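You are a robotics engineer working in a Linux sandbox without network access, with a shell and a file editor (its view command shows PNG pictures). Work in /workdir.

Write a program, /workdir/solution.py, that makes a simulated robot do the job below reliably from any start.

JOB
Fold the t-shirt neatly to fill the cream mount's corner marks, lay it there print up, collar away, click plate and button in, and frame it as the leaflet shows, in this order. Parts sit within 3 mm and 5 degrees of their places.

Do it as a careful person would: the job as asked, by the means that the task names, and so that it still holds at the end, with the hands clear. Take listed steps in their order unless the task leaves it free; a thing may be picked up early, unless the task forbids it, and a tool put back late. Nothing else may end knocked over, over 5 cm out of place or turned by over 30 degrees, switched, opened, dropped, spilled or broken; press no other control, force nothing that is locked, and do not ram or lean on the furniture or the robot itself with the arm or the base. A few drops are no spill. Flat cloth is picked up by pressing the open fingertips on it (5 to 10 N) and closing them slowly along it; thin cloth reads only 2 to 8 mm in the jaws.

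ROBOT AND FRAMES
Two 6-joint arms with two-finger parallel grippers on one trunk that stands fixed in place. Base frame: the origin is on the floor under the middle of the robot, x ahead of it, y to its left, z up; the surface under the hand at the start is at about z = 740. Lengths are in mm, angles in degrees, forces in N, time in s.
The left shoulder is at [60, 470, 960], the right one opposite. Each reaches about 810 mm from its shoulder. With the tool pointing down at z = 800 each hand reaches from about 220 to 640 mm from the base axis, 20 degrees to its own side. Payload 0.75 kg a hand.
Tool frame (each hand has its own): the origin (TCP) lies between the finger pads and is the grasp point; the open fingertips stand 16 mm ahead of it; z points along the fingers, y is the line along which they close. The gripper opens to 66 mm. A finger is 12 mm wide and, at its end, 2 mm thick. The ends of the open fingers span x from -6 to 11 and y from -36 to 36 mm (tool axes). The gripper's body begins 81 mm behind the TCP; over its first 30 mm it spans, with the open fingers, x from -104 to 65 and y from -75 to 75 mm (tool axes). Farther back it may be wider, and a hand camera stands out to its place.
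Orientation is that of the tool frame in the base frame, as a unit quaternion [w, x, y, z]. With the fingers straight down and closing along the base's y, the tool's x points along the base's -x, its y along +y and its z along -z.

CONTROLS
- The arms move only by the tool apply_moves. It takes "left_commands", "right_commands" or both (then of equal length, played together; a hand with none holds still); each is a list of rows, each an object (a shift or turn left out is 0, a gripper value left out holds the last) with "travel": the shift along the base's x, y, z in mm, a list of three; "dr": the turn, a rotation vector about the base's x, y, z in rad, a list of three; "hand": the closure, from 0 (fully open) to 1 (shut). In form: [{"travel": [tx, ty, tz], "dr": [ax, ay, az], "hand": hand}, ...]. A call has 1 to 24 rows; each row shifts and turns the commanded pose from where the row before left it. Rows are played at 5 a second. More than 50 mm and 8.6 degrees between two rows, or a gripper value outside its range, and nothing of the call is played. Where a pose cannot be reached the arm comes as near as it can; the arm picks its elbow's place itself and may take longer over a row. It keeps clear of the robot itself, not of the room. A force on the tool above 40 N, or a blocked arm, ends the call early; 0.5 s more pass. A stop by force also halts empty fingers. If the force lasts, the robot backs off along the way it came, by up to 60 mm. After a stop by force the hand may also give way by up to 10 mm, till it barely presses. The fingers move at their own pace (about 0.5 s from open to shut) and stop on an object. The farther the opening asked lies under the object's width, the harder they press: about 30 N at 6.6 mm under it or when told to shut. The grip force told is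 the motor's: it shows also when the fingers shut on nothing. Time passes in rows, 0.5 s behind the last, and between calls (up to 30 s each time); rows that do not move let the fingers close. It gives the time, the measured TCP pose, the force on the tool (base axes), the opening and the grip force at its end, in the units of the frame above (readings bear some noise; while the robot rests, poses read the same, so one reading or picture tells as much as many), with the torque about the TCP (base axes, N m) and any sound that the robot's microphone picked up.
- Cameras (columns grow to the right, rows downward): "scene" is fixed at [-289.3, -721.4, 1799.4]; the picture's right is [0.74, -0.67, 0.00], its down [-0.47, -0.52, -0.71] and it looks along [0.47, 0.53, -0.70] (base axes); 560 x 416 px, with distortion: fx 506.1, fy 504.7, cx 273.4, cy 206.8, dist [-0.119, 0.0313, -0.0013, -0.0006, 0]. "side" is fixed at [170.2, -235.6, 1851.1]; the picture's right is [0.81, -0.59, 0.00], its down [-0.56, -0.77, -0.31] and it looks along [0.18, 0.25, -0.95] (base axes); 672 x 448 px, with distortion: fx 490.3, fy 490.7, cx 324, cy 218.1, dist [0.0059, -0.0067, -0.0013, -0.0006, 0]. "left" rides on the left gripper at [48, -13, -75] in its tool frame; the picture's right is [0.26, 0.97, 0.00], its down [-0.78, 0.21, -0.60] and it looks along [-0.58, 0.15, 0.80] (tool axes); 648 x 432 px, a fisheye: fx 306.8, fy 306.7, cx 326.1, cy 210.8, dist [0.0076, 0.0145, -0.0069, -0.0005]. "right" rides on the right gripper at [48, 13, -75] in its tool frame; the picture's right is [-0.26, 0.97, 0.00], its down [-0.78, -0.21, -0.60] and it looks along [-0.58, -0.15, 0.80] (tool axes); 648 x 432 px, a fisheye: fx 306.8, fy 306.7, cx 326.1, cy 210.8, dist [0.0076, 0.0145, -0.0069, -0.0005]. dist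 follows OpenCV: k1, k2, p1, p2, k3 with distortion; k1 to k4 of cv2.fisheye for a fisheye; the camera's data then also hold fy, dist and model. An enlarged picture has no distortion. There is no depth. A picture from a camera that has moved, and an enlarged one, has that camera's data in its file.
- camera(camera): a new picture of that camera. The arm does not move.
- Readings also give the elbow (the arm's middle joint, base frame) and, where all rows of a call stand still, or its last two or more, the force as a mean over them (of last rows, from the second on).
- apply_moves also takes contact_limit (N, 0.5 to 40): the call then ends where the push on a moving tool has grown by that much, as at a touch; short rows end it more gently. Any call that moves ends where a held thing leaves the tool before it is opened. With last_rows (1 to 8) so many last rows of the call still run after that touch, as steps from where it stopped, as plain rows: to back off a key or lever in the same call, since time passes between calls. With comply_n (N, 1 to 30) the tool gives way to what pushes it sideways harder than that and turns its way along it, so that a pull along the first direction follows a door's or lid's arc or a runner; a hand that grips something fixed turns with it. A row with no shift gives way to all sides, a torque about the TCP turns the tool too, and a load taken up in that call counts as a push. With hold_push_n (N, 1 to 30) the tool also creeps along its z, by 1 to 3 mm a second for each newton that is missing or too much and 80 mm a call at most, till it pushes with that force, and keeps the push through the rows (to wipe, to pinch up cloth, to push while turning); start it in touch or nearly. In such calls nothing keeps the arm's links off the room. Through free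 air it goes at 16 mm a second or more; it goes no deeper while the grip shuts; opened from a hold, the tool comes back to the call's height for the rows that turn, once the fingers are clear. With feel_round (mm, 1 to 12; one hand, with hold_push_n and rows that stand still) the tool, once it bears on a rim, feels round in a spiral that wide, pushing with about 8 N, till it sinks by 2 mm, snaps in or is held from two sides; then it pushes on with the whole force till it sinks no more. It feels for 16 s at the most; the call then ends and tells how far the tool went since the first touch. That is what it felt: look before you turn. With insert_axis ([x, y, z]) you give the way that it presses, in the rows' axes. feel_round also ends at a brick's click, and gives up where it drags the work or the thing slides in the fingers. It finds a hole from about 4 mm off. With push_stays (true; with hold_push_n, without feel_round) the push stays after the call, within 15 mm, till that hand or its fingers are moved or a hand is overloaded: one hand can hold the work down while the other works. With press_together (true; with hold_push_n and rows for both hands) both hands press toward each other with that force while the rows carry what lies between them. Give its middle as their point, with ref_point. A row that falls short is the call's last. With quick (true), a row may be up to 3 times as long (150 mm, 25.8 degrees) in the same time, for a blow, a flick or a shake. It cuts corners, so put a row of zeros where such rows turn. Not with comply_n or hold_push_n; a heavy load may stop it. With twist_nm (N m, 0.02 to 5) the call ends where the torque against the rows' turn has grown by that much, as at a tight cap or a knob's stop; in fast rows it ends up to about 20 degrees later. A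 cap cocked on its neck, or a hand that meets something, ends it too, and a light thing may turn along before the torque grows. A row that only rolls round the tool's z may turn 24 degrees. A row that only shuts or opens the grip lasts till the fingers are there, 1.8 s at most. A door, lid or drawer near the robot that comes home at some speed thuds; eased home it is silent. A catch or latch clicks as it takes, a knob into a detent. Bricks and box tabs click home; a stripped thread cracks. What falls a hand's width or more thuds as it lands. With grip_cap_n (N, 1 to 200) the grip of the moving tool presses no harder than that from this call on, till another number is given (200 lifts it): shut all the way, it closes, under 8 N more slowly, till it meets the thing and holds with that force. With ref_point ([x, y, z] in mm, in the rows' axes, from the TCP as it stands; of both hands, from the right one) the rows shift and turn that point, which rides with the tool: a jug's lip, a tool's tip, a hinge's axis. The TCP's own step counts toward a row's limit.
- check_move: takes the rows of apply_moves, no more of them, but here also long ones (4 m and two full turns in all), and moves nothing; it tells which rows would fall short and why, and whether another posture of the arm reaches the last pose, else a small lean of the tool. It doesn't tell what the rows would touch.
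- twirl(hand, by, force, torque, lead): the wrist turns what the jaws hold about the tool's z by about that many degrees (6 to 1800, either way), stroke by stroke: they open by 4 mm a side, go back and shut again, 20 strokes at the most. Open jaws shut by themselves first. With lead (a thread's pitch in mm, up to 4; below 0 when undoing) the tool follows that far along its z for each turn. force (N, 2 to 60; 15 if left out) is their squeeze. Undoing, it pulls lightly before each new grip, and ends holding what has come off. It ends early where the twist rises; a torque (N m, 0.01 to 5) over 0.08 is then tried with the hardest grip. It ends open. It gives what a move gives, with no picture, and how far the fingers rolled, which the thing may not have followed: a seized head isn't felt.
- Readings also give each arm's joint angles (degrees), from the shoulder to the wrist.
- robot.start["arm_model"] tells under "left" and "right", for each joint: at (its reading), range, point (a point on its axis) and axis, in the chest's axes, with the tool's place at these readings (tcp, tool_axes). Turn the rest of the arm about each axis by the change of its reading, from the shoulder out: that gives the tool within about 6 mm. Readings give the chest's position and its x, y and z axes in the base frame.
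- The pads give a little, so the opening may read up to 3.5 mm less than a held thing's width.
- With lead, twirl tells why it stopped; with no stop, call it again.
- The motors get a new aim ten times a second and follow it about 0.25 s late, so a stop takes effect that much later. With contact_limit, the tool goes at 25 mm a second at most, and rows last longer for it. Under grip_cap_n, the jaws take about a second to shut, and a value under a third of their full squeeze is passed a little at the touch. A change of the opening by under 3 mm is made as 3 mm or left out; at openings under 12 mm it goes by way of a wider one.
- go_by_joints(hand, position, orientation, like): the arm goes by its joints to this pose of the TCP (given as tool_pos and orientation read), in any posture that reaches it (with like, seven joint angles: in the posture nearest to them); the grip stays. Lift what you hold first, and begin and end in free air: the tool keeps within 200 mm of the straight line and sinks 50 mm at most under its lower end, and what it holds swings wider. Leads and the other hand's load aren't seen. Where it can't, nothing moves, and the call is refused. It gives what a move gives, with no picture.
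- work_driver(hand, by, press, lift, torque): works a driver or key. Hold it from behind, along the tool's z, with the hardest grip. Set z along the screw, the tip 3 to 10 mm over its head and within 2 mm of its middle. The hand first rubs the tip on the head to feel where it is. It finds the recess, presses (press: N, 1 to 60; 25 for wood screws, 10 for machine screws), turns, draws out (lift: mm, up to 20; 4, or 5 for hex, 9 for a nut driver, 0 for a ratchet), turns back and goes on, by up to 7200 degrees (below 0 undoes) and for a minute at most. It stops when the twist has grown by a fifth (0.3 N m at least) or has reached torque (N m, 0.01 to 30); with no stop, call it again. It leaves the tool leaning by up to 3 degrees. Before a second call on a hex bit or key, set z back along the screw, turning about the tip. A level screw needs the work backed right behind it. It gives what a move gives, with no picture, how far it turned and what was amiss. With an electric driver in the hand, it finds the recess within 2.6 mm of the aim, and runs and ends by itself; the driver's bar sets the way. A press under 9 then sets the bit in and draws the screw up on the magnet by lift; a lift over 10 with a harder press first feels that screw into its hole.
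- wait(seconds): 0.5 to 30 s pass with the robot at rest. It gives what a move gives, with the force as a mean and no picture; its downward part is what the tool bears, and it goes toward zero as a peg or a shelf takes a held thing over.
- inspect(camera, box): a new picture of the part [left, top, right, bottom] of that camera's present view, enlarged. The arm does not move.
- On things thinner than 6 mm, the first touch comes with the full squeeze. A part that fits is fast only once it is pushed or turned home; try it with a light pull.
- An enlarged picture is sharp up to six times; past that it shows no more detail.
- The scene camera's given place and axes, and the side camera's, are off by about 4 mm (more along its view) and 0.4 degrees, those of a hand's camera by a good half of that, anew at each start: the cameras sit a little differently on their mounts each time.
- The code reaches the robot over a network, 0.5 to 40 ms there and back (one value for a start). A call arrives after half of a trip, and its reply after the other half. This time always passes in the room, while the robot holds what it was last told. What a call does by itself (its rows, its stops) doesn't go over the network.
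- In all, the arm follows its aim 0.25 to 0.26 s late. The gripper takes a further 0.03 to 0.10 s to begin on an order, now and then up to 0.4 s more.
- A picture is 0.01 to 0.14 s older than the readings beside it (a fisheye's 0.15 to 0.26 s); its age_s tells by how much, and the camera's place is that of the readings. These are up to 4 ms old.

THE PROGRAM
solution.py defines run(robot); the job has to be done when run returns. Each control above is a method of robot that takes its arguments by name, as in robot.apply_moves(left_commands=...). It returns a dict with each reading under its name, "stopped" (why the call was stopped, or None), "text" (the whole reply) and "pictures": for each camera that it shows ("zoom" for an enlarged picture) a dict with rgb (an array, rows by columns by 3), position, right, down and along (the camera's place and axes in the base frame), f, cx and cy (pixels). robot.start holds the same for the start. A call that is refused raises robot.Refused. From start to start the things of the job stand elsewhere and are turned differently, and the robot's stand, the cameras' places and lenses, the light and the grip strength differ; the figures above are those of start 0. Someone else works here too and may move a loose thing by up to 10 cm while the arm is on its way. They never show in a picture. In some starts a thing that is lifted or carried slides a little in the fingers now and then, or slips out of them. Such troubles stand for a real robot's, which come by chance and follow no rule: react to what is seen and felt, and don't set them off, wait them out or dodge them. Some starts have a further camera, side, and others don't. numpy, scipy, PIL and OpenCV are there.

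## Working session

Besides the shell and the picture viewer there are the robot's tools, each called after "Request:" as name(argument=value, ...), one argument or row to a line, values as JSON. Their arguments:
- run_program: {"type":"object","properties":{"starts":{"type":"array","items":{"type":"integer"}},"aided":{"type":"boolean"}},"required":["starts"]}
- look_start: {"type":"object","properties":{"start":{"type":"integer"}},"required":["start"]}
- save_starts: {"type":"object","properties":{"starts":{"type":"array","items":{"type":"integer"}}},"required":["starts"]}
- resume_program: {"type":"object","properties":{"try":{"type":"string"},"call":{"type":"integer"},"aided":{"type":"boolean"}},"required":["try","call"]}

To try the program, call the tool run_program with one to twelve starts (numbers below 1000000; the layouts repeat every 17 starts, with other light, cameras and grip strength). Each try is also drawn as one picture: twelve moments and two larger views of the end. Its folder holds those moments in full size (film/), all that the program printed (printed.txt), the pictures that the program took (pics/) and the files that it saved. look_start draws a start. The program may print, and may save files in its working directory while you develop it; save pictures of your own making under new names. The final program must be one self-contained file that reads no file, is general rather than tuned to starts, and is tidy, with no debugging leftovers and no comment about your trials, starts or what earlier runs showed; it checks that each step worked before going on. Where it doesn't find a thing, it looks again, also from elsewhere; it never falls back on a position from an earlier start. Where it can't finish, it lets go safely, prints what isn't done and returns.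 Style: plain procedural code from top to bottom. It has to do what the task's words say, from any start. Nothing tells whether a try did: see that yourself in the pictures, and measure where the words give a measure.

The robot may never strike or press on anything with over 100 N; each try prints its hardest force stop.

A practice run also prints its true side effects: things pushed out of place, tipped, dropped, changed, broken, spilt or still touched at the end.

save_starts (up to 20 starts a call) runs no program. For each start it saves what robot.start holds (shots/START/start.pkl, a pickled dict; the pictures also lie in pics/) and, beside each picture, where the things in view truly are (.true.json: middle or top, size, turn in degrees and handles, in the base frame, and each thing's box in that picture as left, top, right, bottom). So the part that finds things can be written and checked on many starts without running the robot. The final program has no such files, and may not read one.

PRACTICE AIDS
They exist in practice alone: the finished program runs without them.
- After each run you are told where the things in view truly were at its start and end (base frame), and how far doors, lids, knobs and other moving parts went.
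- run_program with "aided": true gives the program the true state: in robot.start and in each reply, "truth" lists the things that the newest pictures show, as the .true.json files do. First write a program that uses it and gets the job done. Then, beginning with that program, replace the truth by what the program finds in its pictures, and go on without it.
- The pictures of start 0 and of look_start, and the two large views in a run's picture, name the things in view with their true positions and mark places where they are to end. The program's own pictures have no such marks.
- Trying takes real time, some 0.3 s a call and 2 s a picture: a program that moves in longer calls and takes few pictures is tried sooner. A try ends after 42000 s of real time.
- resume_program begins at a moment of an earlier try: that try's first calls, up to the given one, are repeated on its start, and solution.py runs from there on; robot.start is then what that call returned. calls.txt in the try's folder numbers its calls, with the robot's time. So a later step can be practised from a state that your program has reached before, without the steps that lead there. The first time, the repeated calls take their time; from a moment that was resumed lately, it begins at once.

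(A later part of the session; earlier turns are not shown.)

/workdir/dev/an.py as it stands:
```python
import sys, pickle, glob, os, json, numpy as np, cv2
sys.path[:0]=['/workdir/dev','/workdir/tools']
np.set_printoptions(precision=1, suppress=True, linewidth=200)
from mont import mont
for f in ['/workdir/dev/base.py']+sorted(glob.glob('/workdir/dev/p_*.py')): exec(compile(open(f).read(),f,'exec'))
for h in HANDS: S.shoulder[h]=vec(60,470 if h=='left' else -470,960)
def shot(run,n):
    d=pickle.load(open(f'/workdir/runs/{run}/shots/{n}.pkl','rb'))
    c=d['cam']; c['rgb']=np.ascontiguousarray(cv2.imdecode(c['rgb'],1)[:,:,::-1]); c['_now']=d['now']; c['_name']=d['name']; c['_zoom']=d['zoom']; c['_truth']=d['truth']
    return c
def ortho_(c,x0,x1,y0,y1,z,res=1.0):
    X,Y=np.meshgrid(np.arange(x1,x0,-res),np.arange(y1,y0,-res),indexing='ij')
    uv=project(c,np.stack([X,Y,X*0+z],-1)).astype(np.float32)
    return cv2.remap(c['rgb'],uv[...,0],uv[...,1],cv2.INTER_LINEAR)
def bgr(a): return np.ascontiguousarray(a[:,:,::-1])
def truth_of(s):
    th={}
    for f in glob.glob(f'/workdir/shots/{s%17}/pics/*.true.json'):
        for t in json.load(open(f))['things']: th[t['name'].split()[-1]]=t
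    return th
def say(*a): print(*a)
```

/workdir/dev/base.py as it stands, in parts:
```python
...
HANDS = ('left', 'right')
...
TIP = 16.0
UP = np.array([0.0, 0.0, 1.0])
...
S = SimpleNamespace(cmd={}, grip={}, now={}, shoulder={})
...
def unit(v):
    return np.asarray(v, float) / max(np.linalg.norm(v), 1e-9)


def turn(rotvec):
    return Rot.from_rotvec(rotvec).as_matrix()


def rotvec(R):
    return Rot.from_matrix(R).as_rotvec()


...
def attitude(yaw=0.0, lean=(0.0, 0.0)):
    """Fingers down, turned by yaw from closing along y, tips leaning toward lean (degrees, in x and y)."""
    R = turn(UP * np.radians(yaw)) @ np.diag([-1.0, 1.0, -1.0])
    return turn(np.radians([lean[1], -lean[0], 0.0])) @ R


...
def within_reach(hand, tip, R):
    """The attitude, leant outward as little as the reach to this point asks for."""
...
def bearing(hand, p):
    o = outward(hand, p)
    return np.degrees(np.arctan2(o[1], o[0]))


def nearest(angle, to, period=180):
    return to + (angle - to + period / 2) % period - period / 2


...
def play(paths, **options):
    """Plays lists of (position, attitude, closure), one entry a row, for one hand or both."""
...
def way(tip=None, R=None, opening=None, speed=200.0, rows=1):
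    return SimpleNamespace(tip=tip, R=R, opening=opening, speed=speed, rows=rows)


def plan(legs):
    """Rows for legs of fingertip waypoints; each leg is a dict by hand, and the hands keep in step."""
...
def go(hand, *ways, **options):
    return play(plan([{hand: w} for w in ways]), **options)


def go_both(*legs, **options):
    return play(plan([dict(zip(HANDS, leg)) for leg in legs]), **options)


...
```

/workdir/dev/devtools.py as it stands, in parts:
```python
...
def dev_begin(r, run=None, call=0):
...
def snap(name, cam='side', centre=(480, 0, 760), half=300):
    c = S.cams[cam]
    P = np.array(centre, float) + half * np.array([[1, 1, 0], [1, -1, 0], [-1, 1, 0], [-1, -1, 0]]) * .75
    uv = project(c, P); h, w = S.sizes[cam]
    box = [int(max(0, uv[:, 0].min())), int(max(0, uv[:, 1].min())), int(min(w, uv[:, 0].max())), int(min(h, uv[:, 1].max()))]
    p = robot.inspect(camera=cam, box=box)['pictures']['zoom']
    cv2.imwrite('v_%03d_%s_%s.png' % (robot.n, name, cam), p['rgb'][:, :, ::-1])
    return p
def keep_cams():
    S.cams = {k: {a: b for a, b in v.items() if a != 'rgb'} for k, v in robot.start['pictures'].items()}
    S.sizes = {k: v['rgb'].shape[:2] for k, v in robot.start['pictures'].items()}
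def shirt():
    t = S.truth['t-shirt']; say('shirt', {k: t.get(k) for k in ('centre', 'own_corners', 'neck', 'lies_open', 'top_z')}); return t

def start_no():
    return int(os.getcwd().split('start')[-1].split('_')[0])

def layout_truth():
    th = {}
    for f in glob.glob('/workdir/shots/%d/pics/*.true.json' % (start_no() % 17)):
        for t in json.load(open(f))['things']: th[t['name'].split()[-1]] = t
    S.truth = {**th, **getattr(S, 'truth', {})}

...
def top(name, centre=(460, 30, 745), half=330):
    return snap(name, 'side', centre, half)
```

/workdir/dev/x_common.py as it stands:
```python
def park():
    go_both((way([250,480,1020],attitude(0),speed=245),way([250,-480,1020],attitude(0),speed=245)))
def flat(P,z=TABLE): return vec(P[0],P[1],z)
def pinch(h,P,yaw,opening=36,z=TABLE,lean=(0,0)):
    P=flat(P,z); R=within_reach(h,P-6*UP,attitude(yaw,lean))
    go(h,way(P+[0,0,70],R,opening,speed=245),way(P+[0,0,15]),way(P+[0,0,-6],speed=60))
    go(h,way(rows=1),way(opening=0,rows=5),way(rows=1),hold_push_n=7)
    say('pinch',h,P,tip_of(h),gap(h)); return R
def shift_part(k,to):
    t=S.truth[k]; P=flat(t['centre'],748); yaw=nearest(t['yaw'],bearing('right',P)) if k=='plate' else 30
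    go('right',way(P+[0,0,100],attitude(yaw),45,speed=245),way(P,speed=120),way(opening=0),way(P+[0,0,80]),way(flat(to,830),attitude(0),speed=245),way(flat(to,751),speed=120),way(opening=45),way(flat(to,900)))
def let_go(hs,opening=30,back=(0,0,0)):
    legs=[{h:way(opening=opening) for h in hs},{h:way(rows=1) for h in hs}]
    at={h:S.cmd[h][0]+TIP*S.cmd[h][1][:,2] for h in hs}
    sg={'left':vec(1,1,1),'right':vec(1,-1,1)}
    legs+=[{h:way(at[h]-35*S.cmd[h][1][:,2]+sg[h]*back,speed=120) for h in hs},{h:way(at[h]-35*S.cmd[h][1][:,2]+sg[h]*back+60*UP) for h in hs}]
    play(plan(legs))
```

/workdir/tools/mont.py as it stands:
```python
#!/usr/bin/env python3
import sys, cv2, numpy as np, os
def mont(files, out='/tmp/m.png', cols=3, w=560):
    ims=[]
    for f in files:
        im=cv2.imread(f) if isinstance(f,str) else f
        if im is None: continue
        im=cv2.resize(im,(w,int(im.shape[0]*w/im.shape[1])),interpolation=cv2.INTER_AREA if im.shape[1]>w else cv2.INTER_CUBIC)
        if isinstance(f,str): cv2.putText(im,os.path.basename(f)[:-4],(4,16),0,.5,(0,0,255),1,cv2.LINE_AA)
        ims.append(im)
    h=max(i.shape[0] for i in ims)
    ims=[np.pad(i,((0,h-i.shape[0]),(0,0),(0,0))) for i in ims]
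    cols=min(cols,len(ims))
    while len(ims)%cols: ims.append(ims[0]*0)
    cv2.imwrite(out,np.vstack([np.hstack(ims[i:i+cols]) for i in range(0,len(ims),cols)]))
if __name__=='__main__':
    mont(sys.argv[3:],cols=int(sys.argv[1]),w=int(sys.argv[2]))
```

Request:
run_program(
  starts=[1,18,35,52,69,86,103,120,137,154,171,188],
  aided=true,
)

```text
start 1: the program ran to its end; ended at 38 s after 15 calls; force stops 0; side effects: none; picture: runs/010_start1/film.png
truly, at the start (base frame, mm): yellow baby t-shirt middle [513.0, 73.0, 763.0], its own corners (two of the hem, then the upper outer ends) [[569.0, 24.0, 775.0], [417.0, 22.0, 742.0], [499.0, 168.0, 741.0], [588.0, 41.0, 767.0]], the middle of its top edge [579.0, 28.0, 742.0], 25% lying open; open box frame middle [546.0, 376.0, 764.0], turned -80.0 degrees; keepsake plate middle [593.0, -114.0, 748.0], turned -100.0 degrees; keepsake button middle [363.0, -365.0, 748.0], turned 170.0 degrees; peg holder middle [333.0, -253.0, 744.0], turned -90.0 degrees
truly, at the end (base frame, mm): yellow baby t-shirt middle [484.0, 23.0, 745.0], its own corners (two of the hem, then the upper outer ends) [[312.0, -105.0, 749.0], [307.0, 141.0, 745.0], [537.0, 172.0, 741.0], [554.0, -127.0, 741.0]], the middle of its top edge [639.0, 23.0, 742.0], 93% lying open; open box frame middle [546.0, 376.0, 764.0], turned -80.0 degrees; keepsake plate middle [421.0, -464.0, 750.0], turned 172.0 degrees; keepsake button middle [363.0, -365.0, 748.0], turned 170.0 degrees; peg holder middle [333.0, -253.0, 744.0], turned -90.0 degrees

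start 18: the program ran to its end; ended at 43 s after 15 calls; force stops 0; side effects: none; picture: runs/010_start18/film.png
truly, at the start (base frame, mm): yellow baby t-shirt middle [513.0, 73.0, 763.0], its own corners (two of the hem, then the upper outer ends) [[569.0, 24.0, 775.0], [417.0, 23.0, 742.0], [499.0, 169.0, 741.0], [588.0, 41.0, 767.0]], the middle of its top edge [579.0, 28.0, 742.0], 25% lying open; open box frame middle [546.0, 377.0, 764.0], turned -80.0 degrees; keepsake plate middle [593.0, -114.0, 748.0], turned -100.0 degrees; keepsake button middle [363.0, -364.0, 748.0], turned 170.0 degrees; peg holder middle [333.0, -252.0, 744.0], turned -90.0 degrees
truly, at the end (base frame, mm): yellow baby t-shirt middle [481.0, 34.0, 745.0], its own corners (two of the hem, then the upper outer ends) [[315.0, -69.0, 744.0], [307.0, 152.0, 749.0], [543.0, 208.0, 743.0], [552.0, -102.0, 741.0]], the middle of its top edge [636.0, 30.0, 742.0], 91% lying open; open box frame middle [546.0, 377.0, 764.0], turned -80.0 degrees; keepsake plate middle [417.0, -435.0, 747.0], turned -170.0 degrees; keepsake button middle [363.0, -364.0, 748.0], turned 170.0 degrees; peg holder middle [333.0, -252.0, 744.0], turned -90.0 degrees

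start 35: the program ran to its end; ended at 37 s after 15 calls; force stops 0; side effects: none; picture: runs/010_start35/film.png
truly, at the start (base frame, mm): yellow baby t-shirt middle [513.0, 73.0, 763.0], its own corners (two of the hem, then the upper outer ends) [[569.0, 24.0, 775.0], [417.0, 22.0, 742.0], [499.0, 168.0, 741.0], [588.0, 41.0, 767.0]], the middle of its top edge [579.0, 28.0, 742.0], 25% lying open; open box frame middle [546.0, 376.0, 764.0], turned -80.0 degrees; keepsake plate middle [593.0, -114.0, 748.0], turned -100.0 degrees; keepsake button middle [363.0, -365.0, 748.0], turned 170.0 degrees
truly, at the end (base frame, mm): yellow baby t-shirt middle [478.0, 13.0, 745.0], its own corners (two of the hem, then the upper outer ends) [[319.0, -115.0, 742.0], [324.0, 83.0, 745.0], [526.0, 162.0, 741.0], [552.0, -116.0, 741.0]], the middle of its top edge [632.0, 16.0, 742.0], 89% lying open; open box frame middle [546.0, 376.0, 764.0], turned -80.0 degrees; keepsake plate middle [415.0, -469.0, 748.0], turned -179.0 degrees; keepsake button middle [363.0, -365.0, 748.0], turned 170.0 degrees; peg holder middle [333.0, -253.0, 744.0], turned -90.0 degrees

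start 52: the program ran to its end; ended at 40 s after 15 calls; force stops 0; side effects: none; picture: runs/010_start52/film.png
truly, at the start (base frame, mm): yellow baby t-shirt middle [513.0, 73.0, 763.0], its own corners (two of the hem, then the upper outer ends) [[569.0, 24.0, 775.0], [417.0, 22.0, 742.0], [499.0, 168.0, 741.0], [588.0, 41.0, 767.0]], the middle of its top edge [579.0, 28.0, 742.0], 25% lying open; open box frame middle [546.0, 376.0, 764.0], turned -80.0 degrees; keepsake plate middle [593.0, -114.0, 748.0], turned -100.0 degrees; keepsake button middle [363.0, -365.0, 748.0], turned 170.0 degrees; peg holder middle [333.0, -253.0, 744.0], turned -90.0 degrees
truly, at the end (base frame, mm): yellow baby t-shirt middle [462.0, 8.0, 746.0], its own corners (two of the hem, then the upper outer ends) [[305.0, -114.0, 756.0], [289.0, 115.0, 750.0], [524.0, 165.0, 741.0], [552.0, -136.0, 741.0]], the middle of its top edge [615.0, 2.0, 742.0], 88% lying open; open box frame middle [546.0, 376.0, 764.0], turned -80.0 degrees; keepsake plate middle [421.0, -441.0, 747.0], turned 179.0 degrees; keepsake button middle [363.0, -365.0, 748.0], turned 170.0 degrees; peg holder middle [333.0, -253.0, 744.0], turned -90.0 degrees

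start 69: the program ran to its end; ended at 38 s after 15 calls; force stops 0; side effects: none; picture: runs/010_start69/film.png
truly, at the start (base frame, mm): yellow baby t-shirt middle [513.0, 73.0, 763.0], its own corners (two of the hem, then the upper outer ends) [[569.0, 24.0, 775.0], [417.0, 22.0, 742.0], [499.0, 168.0, 741.0], [588.0, 41.0, 767.0]], the middle of its top edge [579.0, 28.0, 742.0], 25% lying open; open box frame middle [546.0, 376.0, 764.0], turned -80.0 degrees; keepsake plate middle [593.0, -114.0, 748.0], turned -100.0 degrees; keepsake button middle [363.0, -365.0, 748.0], turned 170.0 degrees
truly, at the end (base frame, mm): yellow baby t-shirt middle [453.0, 29.0, 747.0], its own corners (two of the hem, then the upper outer ends) [[312.0, -87.0, 744.0], [305.0, 148.0, 747.0], [526.0, 214.0, 741.0], [559.0, -98.0, 741.0]], the middle of its top edge [445.0, 32.0, 742.0], 66% lying open; open box frame middle [546.0, 376.0, 764.0], turned -80.0 degrees; keepsake plate middle [421.0, -430.0, 750.0], turned -169.0 degrees; keepsake button middle [363.0, -365.0, 748.0], turned 170.0 degrees; peg holder middle [333.0, -253.0, 744.0], turned -90.0 degrees

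start 86: the program ran to its end; ended at 44 s after 17 calls; force stops 0; side effects: none; picture: runs/010_start86/film.png
truly, at the start (base frame, mm): yellow baby t-shirt middle [513.0, 73.0, 763.0], its own corners (two of the hem, then the upper outer ends) [[569.0, 24.0, 775.0], [417.0, 23.0, 742.0], [499.0, 169.0, 741.0], [588.0, 41.0, 767.0]], the middle of its top edge [579.0, 28.0, 742.0], 25% lying open; open box frame middle [546.0, 377.0, 764.0], turned -80.0 degrees; keepsake plate middle [593.0, -114.0, 748.0], turned -100.0 degrees; keepsake button middle [363.0, -364.0, 748.0], turned 170.0 degrees; peg holder middle [333.0, -252.0, 744.0], turned -90.0 degrees
truly, at the end (base frame, mm): yellow baby t-shirt middle [451.0, 27.0, 747.0], its own corners (two of the hem, then the upper outer ends) [[309.0, -86.0, 742.0], [311.0, 147.0, 747.0], [515.0, 216.0, 747.0], [522.0, -148.0, 746.0]], the middle of its top edge [423.0, 28.0, 742.0], 65% lying open; open box frame middle [546.0, 377.0, 764.0], turned -80.0 degrees; keepsake plate middle [419.0, -432.0, 748.0], turned 174.0 degrees; keepsake button middle [363.0, -364.0, 748.0], turned 170.0 degrees; peg holder middle [333.0, -252.0, 744.0], turned -90.0 degrees

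start 103: the program ran to its end; ended at 42 s after 18 calls; force stops 0; side effects: none; picture: runs/010_start103/film.png
truly, at the start (base frame, mm): yellow baby t-shirt middle [513.0, 73.0, 763.0], its own corners (two of the hem, then the upper outer ends) [[569.0, 24.0, 775.0], [417.0, 23.0, 742.0], [499.0, 169.0, 741.0], [588.0, 41.0, 767.0]], the middle of its top edge [579.0, 28.0, 742.0], 25% lying open; open box frame middle [546.0, 377.0, 764.0], turned -80.0 degrees; keepsake plate middle [593.0, -114.0, 748.0], turned -100.0 degrees; keepsake button middle [363.0, -364.0, 748.0], turned 170.0 degrees; peg holder middle [333.0, -252.0, 744.0], turned -90.0 degrees
truly, at the end (base frame, mm): yellow baby t-shirt middle [556.0, 60.0, 753.0], its own corners (two of the hem, then the upper outer ends) [[622.0, 148.0, 759.0], [623.0, -84.0, 741.0], [419.0, 50.0, 743.0], [580.0, 147.0, 744.0]], the middle of its top edge [600.0, 142.0, 742.0], 39% lying open; open box frame middle [546.0, 377.0, 764.0], turned -80.0 degrees; keepsake plate middle [421.0, -465.0, 750.0], turned 169.0 degrees; keepsake button middle [363.0, -364.0, 748.0], turned 170.0 degrees; peg holder middle [333.0, -252.0, 744.0], turned -90.0 degrees

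start 120: the program ran to its end; ended at 37 s after 18 calls; force stops 0; side effects: none; picture: runs/010_start120/film.png
truly, at the start (base frame, mm): yellow baby t-shirt middle [513.0, 73.0, 763.0], its own corners (two of the hem, then the upper outer ends) [[569.0, 24.0, 775.0], [417.0, 23.0, 742.0], [499.0, 169.0, 741.0], [588.0, 41.0, 767.0]], the middle of its top edge [579.0, 28.0, 742.0], 25% lying open; open box frame middle [546.0, 377.0, 764.0], turned -80.0 degrees; keepsake plate middle [593.0, -114.0, 748.0], turned -100.0 degrees; keepsake button middle [363.0, -364.0, 748.0], turned 170.0 degrees; peg holder middle [333.0, -252.0, 744.0], turned -90.0 degrees
truly, at the end (base frame, mm): yellow baby t-shirt middle [454.0, 26.0, 745.0], its own corners (two of the hem, then the upper outer ends) [[625.0, 150.0, 745.0], [616.0, -90.0, 743.0], [410.0, -116.0, 741.0], [376.0, 159.0, 741.0]], the middle of its top edge [301.0, 19.0, 744.0], 90% lying open; open box frame middle [546.0, 377.0, 764.0], turned -80.0 degrees; keepsake plate middle [414.0, -442.0, 747.0], turned -179.0 degrees; keepsake button middle [363.0, -364.0, 748.0], turned 170.0 degrees; peg holder middle [333.0, -252.0, 744.0], turned -90.0 degrees

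start 137: the program ran to its end; ended at 38 s after 18 calls; force stops 0; side effects: none; picture: runs/010_start137/film.png
truly, at the start (base frame, mm): yellow baby t-shirt middle [513.0, 73.0, 763.0], its own corners (two of the hem, then the upper outer ends) [[569.0, 24.0, 775.0], [417.0, 22.0, 742.0], [499.0, 168.0, 741.0], [588.0, 41.0, 767.0]], the middle of its top edge [579.0, 28.0, 742.0], 25% lying open; open box frame middle [546.0, 376.0, 764.0], turned -80.0 degrees; keepsake plate middle [593.0, -114.0, 748.0], turned -100.0 degrees; keepsake button middle [363.0, -365.0, 748.0], turned 170.0 degrees; peg holder middle [333.0, -253.0, 744.0], turned -90.0 degrees
truly, at the end (base frame, mm): yellow baby t-shirt middle [470.0, 26.0, 746.0], its own corners (two of the hem, then the upper outer ends) [[630.0, 144.0, 743.0], [627.0, -98.0, 750.0], [404.0, -142.0, 742.0], [372.0, 156.0, 759.0]], the middle of its top edge [319.0, 37.0, 744.0], 85% lying open; open box frame middle [546.0, 376.0, 764.0], turned -80.0 degrees; keepsake plate middle [421.0, -463.0, 750.0], turned 167.0 degrees; keepsake button middle [363.0, -365.0, 748.0], turned 170.0 degrees; peg holder middle [333.0, -253.0, 744.0], turned -90.0 degrees

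start 154: the program ran to its end; ended at 37 s after 18 calls; force stops 0; side effects: none; picture: runs/010_start154/film.png
truly, at the start (base frame, mm): yellow baby t-shirt middle [513.0, 73.0, 763.0], its own corners (two of the hem, then the upper outer ends) [[569.0, 24.0, 775.0], [417.0, 23.0, 742.0], [499.0, 169.0, 741.0], [588.0, 41.0, 767.0]], the middle of its top edge [579.0, 28.0, 742.0], 25% lying open; open box frame middle [546.0, 377.0, 764.0], turned -80.0 degrees; keepsake plate middle [593.0, -114.0, 748.0], turned -100.0 degrees; keepsake button middle [363.0, -364.0, 748.0], turned 170.0 degrees; peg holder middle [333.0, -252.0, 744.0], turned -90.0 degrees
truly, at the end (base frame, mm): yellow baby t-shirt middle [440.0, -97.0, 759.0], its own corners (two of the hem, then the upper outer ends) [[420.0, -93.0, 802.0], [625.0, -119.0, 759.0], [437.0, -41.0, 741.0], [405.0, -104.0, 741.0]], the middle of its top edge [346.0, -53.0, 742.0], 34% lying open; open box frame middle [546.0, 377.0, 764.0], turned -80.0 degrees; keepsake plate middle [422.0, -466.0, 750.0], turned 167.0 degrees; keepsake button middle [363.0, -364.0, 748.0], turned 170.0 degrees; peg holder middle [333.0, -252.0, 744.0], turned -90.0 degrees

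start 171: the program ran to its end; ended at 37 s after 18 calls; force stops 0; side effects: none; picture: runs/010_start171/film.png
truly, at the start (base frame, mm): yellow baby t-shirt middle [513.0, 73.0, 763.0], its own corners (two of the hem, then the upper outer ends) [[569.0, 24.0, 775.0], [417.0, 22.0, 742.0], [499.0, 168.0, 741.0], [588.0, 41.0, 767.0]], the middle of its top edge [579.0, 28.0, 742.0], 25% lying open; open box frame middle [546.0, 376.0, 764.0], turned -80.0 degrees; keepsake plate middle [593.0, -114.0, 748.0], turned -100.0 degrees; keepsake button middle [363.0, -365.0, 748.0], turned 170.0 degrees; peg holder middle [333.0, -253.0, 744.0], turned -90.0 degrees
truly, at the end (base frame, mm): yellow baby t-shirt middle [446.0, -75.0, 757.0], its own corners (two of the hem, then the upper outer ends) [[416.0, -94.0, 801.0], [612.0, -111.0, 754.0], [418.0, -18.0, 741.0], [420.0, -120.0, 741.0]], the middle of its top edge [340.0, -8.0, 742.0], 38% lying open; open box frame middle [546.0, 376.0, 764.0], turned -80.0 degrees; keepsake plate middle [422.0, -463.0, 750.0], turned 171.0 degrees; keepsake button middle [363.0, -365.0, 748.0], turned 170.0 degrees; peg holder middle [333.0, -253.0, 744.0], turned -90.0 degrees

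start 188: the program ran to its end; ended at 42 s after 18 calls; force stops 0; side effects: none; picture: runs/010_start188/film.png
truly, at the start (base frame, mm): yellow baby t-shirt middle [513.0, 73.0, 763.0], its own corners (two of the hem, then the upper outer ends) [[569.0, 24.0, 775.0], [417.0, 22.0, 742.0], [499.0, 168.0, 741.0], [588.0, 41.0, 767.0]], the middle of its top edge [579.0, 28.0, 742.0], 25% lying open; open box frame middle [546.0, 376.0, 764.0], turned -80.0 degrees; keepsake plate middle [593.0, -114.0, 748.0], turned -100.0 degrees; keepsake button middle [363.0, -365.0, 748.0], turned 170.0 degrees; peg holder middle [333.0, -253.0, 744.0], turned -90.0 degrees
truly, at the end (base frame, mm): yellow baby t-shirt middle [528.0, 46.0, 749.0], its own corners (two of the hem, then the upper outer ends) [[631.0, 148.0, 751.0], [624.0, -94.0, 753.0], [361.0, -35.0, 747.0], [614.0, 177.0, 754.0]], the middle of its top edge [499.0, 126.0, 742.0], 58% lying open; open box frame middle [546.0, 376.0, 764.0], turned -80.0 degrees; keepsake plate middle [424.0, -459.0, 747.0], turned 177.0 degrees; keepsake button middle [363.0, -365.0, 748.0], turned 170.0 degrees; peg holder middle [333.0, -253.0, 744.0], turned -90.0 degrees
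```

```bash
cd /workdir; cat > tools/v <<'E'
#!/usr/bin/env python3
# tools/v RUN PATTERN[,PATTERN] [cols] [width] [starts]: montage of a batch's v_ pictures
import sys,glob,cv2
sys.path.insert(0,'/workdir/tools')
from mont import mont
a=sys.argv[1:]+[None]*4
ims=[]
for run in a[0].split(','):
  for d in sorted(glob.glob('/workdir/runs/%03d_*'%int(run)),key=lambda d:int(d.split('start')[1])):
    s=d.split('start')[1]
    if a[4] and s not in a[4].split(','): continue
    fs=sorted({f for p in a[1].split(',') for f in glob.glob(d+'/v_*%s*.png'%p)})
    for f in fs:
        im=cv2.imread(f); w=int(a[3] or 400); im=cv2.resize(im,(w,int(im.shape[0]*w/im.shape[1])),interpolation=cv2.INTER_AREA)
        cv2.putText(im,s+' '+f.split('/v_')[1][:-4],(3,14),0,.45,(0,0,255),1,cv2.LINE_AA); ims.append(im)
mont(ims,cols=int(a[2] or 4),w=int(a[3] or 400))
E
tools/v 10 flat 4 420; grep -h "UNREACH\|out of reach\|STOP" runs/010_*/log.txt | cut -c1-200; tail -n 3 runs/010_start1/log.txt | cut -c1-100
```

```text
UNREACHABLE left [15, 16] [342.1 147.4 790.3] [-49.9  21.9 124.3  22.9   6.  -72.1]
UNREACHABLE right [16] [ 314.6 -107.4  769.1] [ 57.6  27.3 120.6 -53.5   7.4 109.4]
UNREACHABLE left [0, 1, 2, 3] [314.6 147.4 769.1] [ -53.7   23.9  128.1   90.2    4.1 -142.9]
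UNREACHABLE right [0, 1] [ 314.6 -107.4  769.1] [ 57.6  27.3 120.6 -53.5   7.4 109.4]
UNREACHABLE left [15, 16] [342.1 147.4 790.3] [ -49.9   21.9  124.3   22.9    6.  -144.1]
UNREACHABLE right [16] [ 314.6 -107.4  769.1] [ 57.6  27.3 120.6 -53.5   7.4  19.4]
#11 apply_moves {'left_commands': 17, 'right_commands': 17} real 44.5/410 t=38.1 | l [322.3, 149.0, 771.3] F[0.1, -2.1, -0.1] gap 2.3 | r [319.3, -105.8, 774.0] F[1.2, 3.7, 2.0] gap 2.3 ['left hand ou
UNREACHABLE left [0, 1, 2, 3] [322.3 149.  771.3] [ -51.9   23.8  126.6   43.7    3.6 -167.3]
UNREACHABLE right [0, 1, 2] [ 319.3 -105.8  774. ] [ 56.5  26.8 119.8 -38.4   7.1   4. ]
UNREACHABLE left [15, 16] [342.1 147.4 790.3] [-49.9  21.9 124.3  22.9   6.  -27.1]
UNREACHABLE right [16] [ 314.6 -107.4  769.1] [ 57.6  27.3 120.6 -53.5   7.4  64.4]
UNREACHABLE left [0, 1, 2, 3] [314.6 147.4 769.1] [-53.7  23.9 128.1  90.2   4.1 -97.9]
UNREACHABLE right [0, 1] [ 314.6 -107.4  769.1] [ 57.6  27.3 120.6 -53.5   7.4  64.4]
UNREACHABLE left [18, 19] [336.3 147.4 784.9] [-50.7  22.5 125.2  32.9   5.  -82.8]
UNREACHABLE right [19] [ 304.6 -107.4  769.1] [ 59.   26.7 121.8 -59.6   7.6  26.8]
UNREACHABLE left [0, 1, 2, 3] [304.6 147.4 769.1] [ -55.2   23.3  129.4   97.4    4.9 -151.4]
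UNREACHABLE right [0, 1] [ 304.6 -107.4  769.1] [ 59.   26.7 121.8 -59.6   7.6  26.8]
UNREACHABLE left [19, 20] [348.  147.4 786.6] [-49.2  23.  123.5  20.5   5.6 -69.1]
UNREACHABLE right [20] [ 314.6 -107.4  769.1] [ 57.6  27.3 120.6 -53.5   7.4  19.4]
UNREACHABLE left [0, 1, 2, 3] [314.6 147.4 769.1] [ -53.7   23.9  128.1   90.2    4.1 -142.9]
UNREACHABLE right [0, 1] [ 314.6 -107.4  769.1] [ 57.6  27.3 120.6 -53.5   7.4  19.4]
UNREACHABLE left [1, 2] [341.3 147.4 784.1] [-50.   22.9 124.5  28.6   5.  -77.9]
UNREACHABLE right [2] [ 314.6 -107.4  769.1] [ 57.6  27.3 120.6 -53.5   7.4  19.4]
UNREACHABLE left [0, 1, 2, 3] [314.6 147.4 769.1] [ -53.7   23.9  128.1   90.2    4.1 -142.9]
UNREACHABLE right [0, 1] [ 314.6 -107.4  769.1] [ 57.6  27.3 120.6 -53.5   7.4  19.4]
#14 apply_moves {'left_commands': 9, 'right_commands': 9} real 4.4/369 t=38.0 | l [247.5, 479.6, 102
shirt {'centre': [484.0, 23.0, 745.0], 'own_corners': [[312.0, -105.0, 749.0], [307.0, 141.0, 745.0]
#15 inspect {'camera': 'side', 'box': [178, 103, 472, 385]} real 0.7/370
```

View /tmp/m.png

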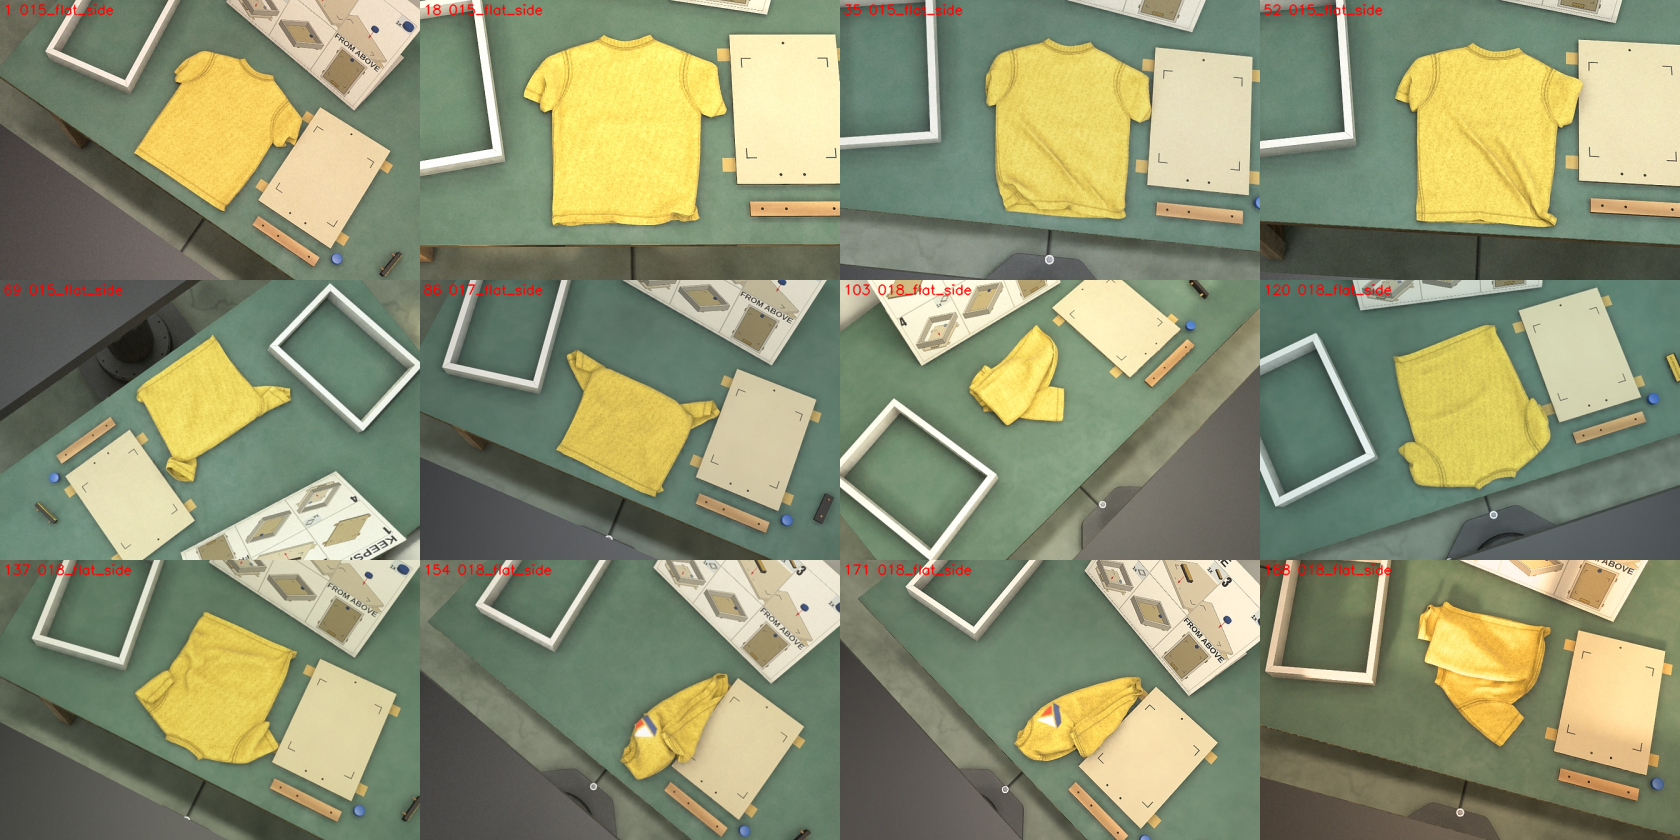

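```bash
cd /workdir; cat >> dev/an.py <<'E'
def grid(im,x1,y1,res,step=50,col=(255,0,0)):
    im=im.copy()
    for x in range(int(x1//step)*step,int(x1-im.shape[0]*res),-step):
        r=int((x1-x)/res); cv2.line(im,(0,r),(8,r),col,1); cv2.putText(im,str(x),(9,r+4),0,.35,col,1)
    for y in range(int(y1//step)*step,int(y1-im.shape[1]*res),-step):
        c=int((y1-y)/res); cv2.line(im,(c,im.shape[0]-8),(c,im.shape[0]),col,1); cv2.putText(im,str(y),(c-10,im.shape[0]-11),0,.35,col,1)
    return im
def named(run,pat):
    return [int(os.path.basename(f).split('_')[1]) for f in sorted(glob.glob(f'/workdir/runs/{run}/v_*{pat}*.png'))]
def runs_of(n): return [os.path.basename(d) for d in sorted(glob.glob('/workdir/runs/%03d_*'%n),key=lambda d:int(d.split('start')[1]))]
E
cat > tools/o <<'E'
#!/usr/bin/env python3
# tools/o RUN PATTERNS x0,x1,y0,y1 cols res [starts]: top-down montage
exec(open('/workdir/dev/an.py').read())
a=sys.argv[1:]+[None]*4; x0,x1,y0,y1=map(float,a[2].split(',')); res=float(a[4]); ims=[]
for n in a[0].split(','):
  for run in runs_of(int(n)):
    s=run.split('start')[1]
    if a[5] and s not in a[5].split(','): continue
    for f in sorted({f for p in a[1].split(',') for f in glob.glob(f'/workdir/runs/{run}/v_*{p}*.png')}):
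        k=os.path.basename(f).split('_'); c=shot(run,int(k[1]))
        im=cv2.resize(bgr(ortho_(c,x0,x1,y0,y1,745,res/2)),None,fx=.5,fy=.5,interpolation=cv2.INTER_AREA)
        im=grid(im,x1,y1,res,100 if res>1 else 50); cv2.putText(im,s+' '+k[1]+k[2],(40,14),0,.45,(0,0,255),1,cv2.LINE_AA); ims.append(im)
mont(ims,cols=int(a[3]),w=ims[0].shape[1])
E
chmod +x tools/o; tools/o 10 flat 270,680,-200,250 3 0.8 1,18,52,86,120,137; cp /tmp/m.png /tmp/m1.png; tools/v 10 up_scene 4 450 1,18,35,52,69,86,120,137
```

```text
(no output)
```

View /tmp/m1.png

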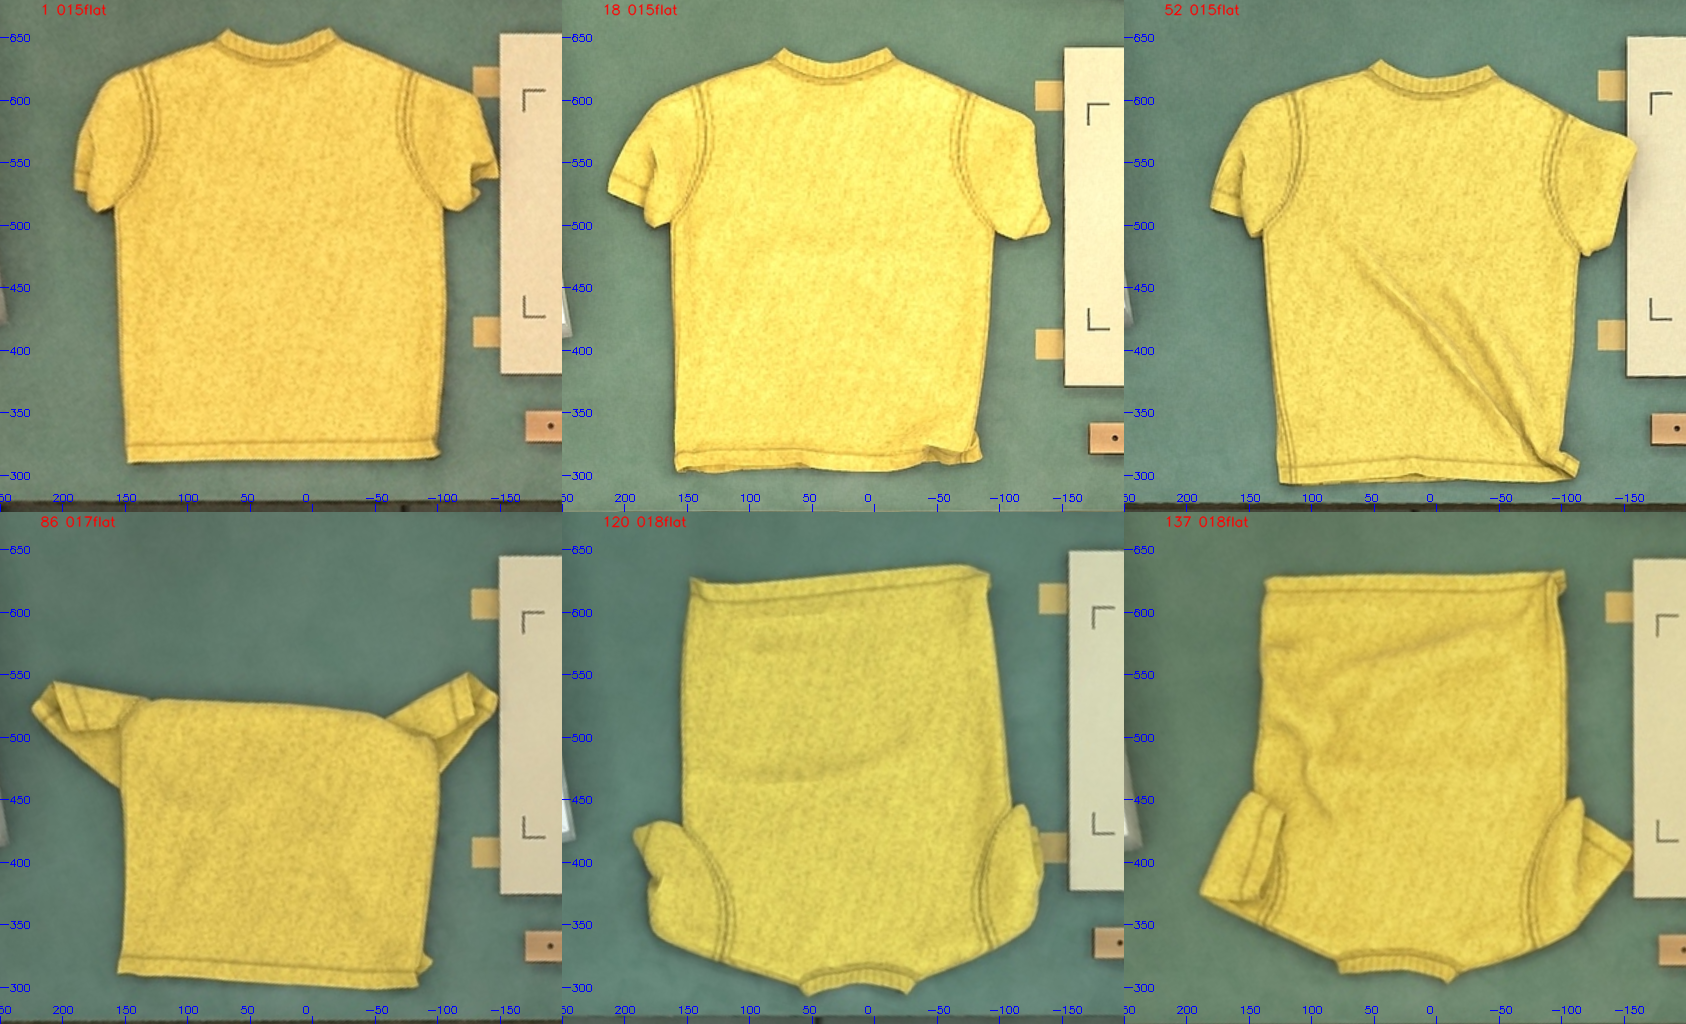

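View /tmp/m.png

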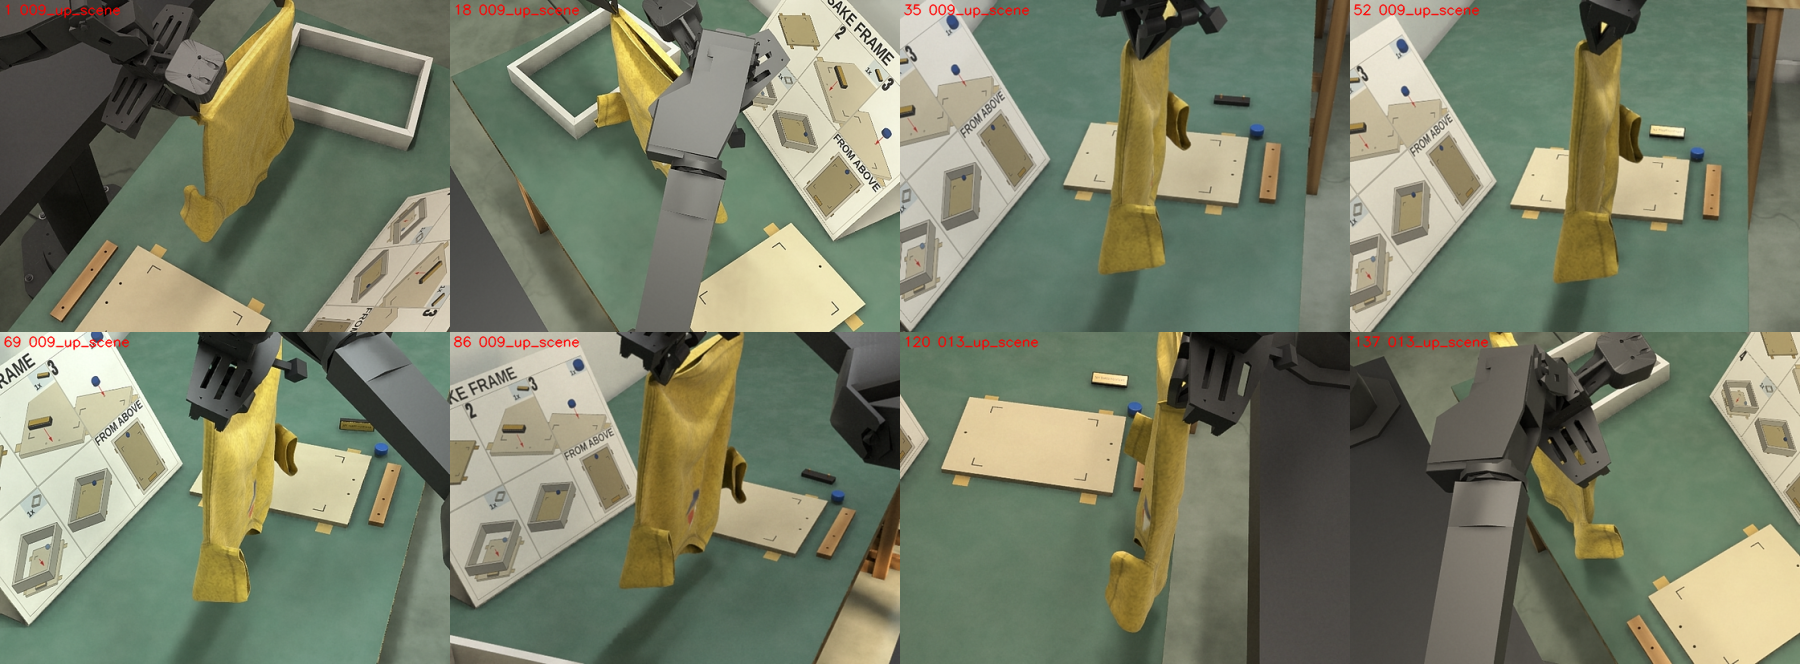

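```bash
cd /workdir; python3 - <<'E'
s=open('dev/x_common.py').read()
a=s.index('def shift_part'); b=s.index('def let_go')
s=s[:a]+'''def shift_part(k,to):
    t=S.truth[k]; P=flat(t['centre'],748); yaw=nearest(t['yaw'],bearing('right',P)) if k=='plate' else 30
    go('right',way(P+[0,0,100],attitude(yaw),45,speed=245),way(P,speed=120),way(rows=2),way(opening=0),way(P+[0,0,80]),way(flat(to,830),attitude(0),speed=245),way(flat(to,760),speed=150),way(flat(to,746),speed=40),way(rows=3),way(opening=45,rows=2),way(rows=1),way(flat(to,900)))
'''+s[b:]
s+='''
def at(h): return S.cmd[h][0]+TIP*S.cmd[h][1][:,2]
SG={'left':1,'right':-1}
def spread(yc=25,x0=315):
    t=shirt(); B=np.array(t['own_corners'][1])+[8,5,0]
    pinch('left',B,0)
    go('left',way(flat(B,770)+[-10,0,0]),way(flat(B,780)+[-50,50,0],attitude(0,(0,-20))))
    t=shirt(); A=np.array(t['own_corners'][0])+[-8,6,-10]
    go('right',way(A+[0,0,100],within_reach('right',A,attitude(70)),30,speed=245),way(A+[0,0,20]),way(A,speed=60),way(opening=0),way(A+[0,0,50]))
    def both(x,z,w=122,lean=1,**k): return (way([x,yc+w,z],attitude(0,(20*lean,-20*lean)),**k),way([x,yc-w,z],attitude(0,(20*lean,20*lean)),**k))
    go_both(both(450,950,90),both(480,1130),both(600,1100),both(610,1070),both(520,950,lean=.6),both(430,840,lean=.2),both(x0+15,765,lean=0),both(x0,752,lean=0,speed=60),both(x0,752,lean=0,rows=2))
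def axes_of():
    t=shirt(); c=np.array(t['own_corners']); o=flat(c[:2].mean(0)); u=unit(flat(t['neck'])-o)
    return o,u,np.cross(UP,u)
def arc(a,b,height,n=6,**k):
    return [way(a+(b-a)*(1-np.cos(t))/2+UP*height*np.sin(t),**k) for t in np.linspace(0,np.pi,n+1)[1:]]
def carry(to,heights,n=6,R={},speed=120):
    arcs={h:arc(at(h),to[h],heights[h],n,speed=speed) for h in to}
    for h in R:
        R0=S.cmd[h][1]
        for i,w in enumerate(arcs[h]): w.R=turn((i+1)/n*rotvec(R[h]@R0.T))@R0
    play(plan([{h:arcs[h][i] for h in to} for i in range(n)]+[{h:way(rows=2) for h in to}]))
def aside(h): go(h,way([300,SG[h]*400,900],attitude(0),speed=245))
'''
open('dev/x_common.py','w').write(s)
E
cat > /tmp/e.py <<'E'
def run(r):
    dev_begin(r); keep_cams(); layout_truth(); v=start_no()//17
    park(); shift_part('plate',[420,-450]); spread()
    mode=v%4; k=v//4
    op=[16,24,16][k]; hf=[.8,.8,1.0][k]; F=74
    if mode!=0: let_go(HANDS,[16,30,24][k],(0,0,0)); park(); top('flat')
    o,u,w=axes_of()
    def P(a,d,h,z=0): return o+u*a+w*d*SG[h]+UP*z
    if mode==0:
        go('right',way(at('right'),attitude(0,(0,25))))
        carry({'left':P(0,2*F-119,'left',14)},{'left':43*hf}); let_go(['left'],op,(0,-8,0)); aside('left')
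        carry({'right':P(0,2*F-119,'right',14)},{'right':43*hf},R={'right':attitude(0)}); let_go(['right'],op,(0,-8,0)); park(); top('hems')
    if mode in(0,1):
        for h in HANDS:
            pinch(h,P(255,148,h),-SG[h]*15); carry({h:P(255,2*F-148,h,20)},{h:74*hf}); let_go([h],op,(0,0,0)); aside(h)
        park(); top('sleeves')
    if mode==1:
        c=np.array(shirt()['own_corners'])
        for h,C in zip(HANDS,c[[1,0]]):
            pinch(h,C+u*12-w*6*SG[h],0); carry({h:P(10,2*F-119,h,14)},{h:43*hf}); let_go([h],op,(0,-8,0)); aside(h)
        park(); top('hems')
    if mode>=2:
        for h,g in (HANDS,HANDS[::-1]):
            a=[12,45][mode-2]; d=[119,123][mode-2]
            pinch(h,P(255,148,h),-SG[h]*15); pinch(g,P(a,d,h),0)
            carry({h:P(255,2*F-148,h,20),g:P(a,2*F-d,h,14)},{h:74*hf,g:(d-F)*hf}); let_go(HANDS,op,(0,0,0)); park(); top('side')
    shirt()
    for h in HANDS:
        Q=P(312,64,h); pinch(h,Q,bearing(h,Q))
    carry({h:P(5,64,h,22) for h in HANDS},{h:130 for h in HANDS},8,R={h:attitude(-SG[h]*35,(0,-SG[h]*20)) for h in HANDS},speed=180)
    top('held'); let_go(HANDS,op+6,(-10,5,0)); park(); shirt(); top('packet'); snap('packet','scene',P(90,0,'left'),170)
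E
cat dev/x_common.py /tmp/e.py | tools/b
```

```text
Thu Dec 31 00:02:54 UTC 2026
```

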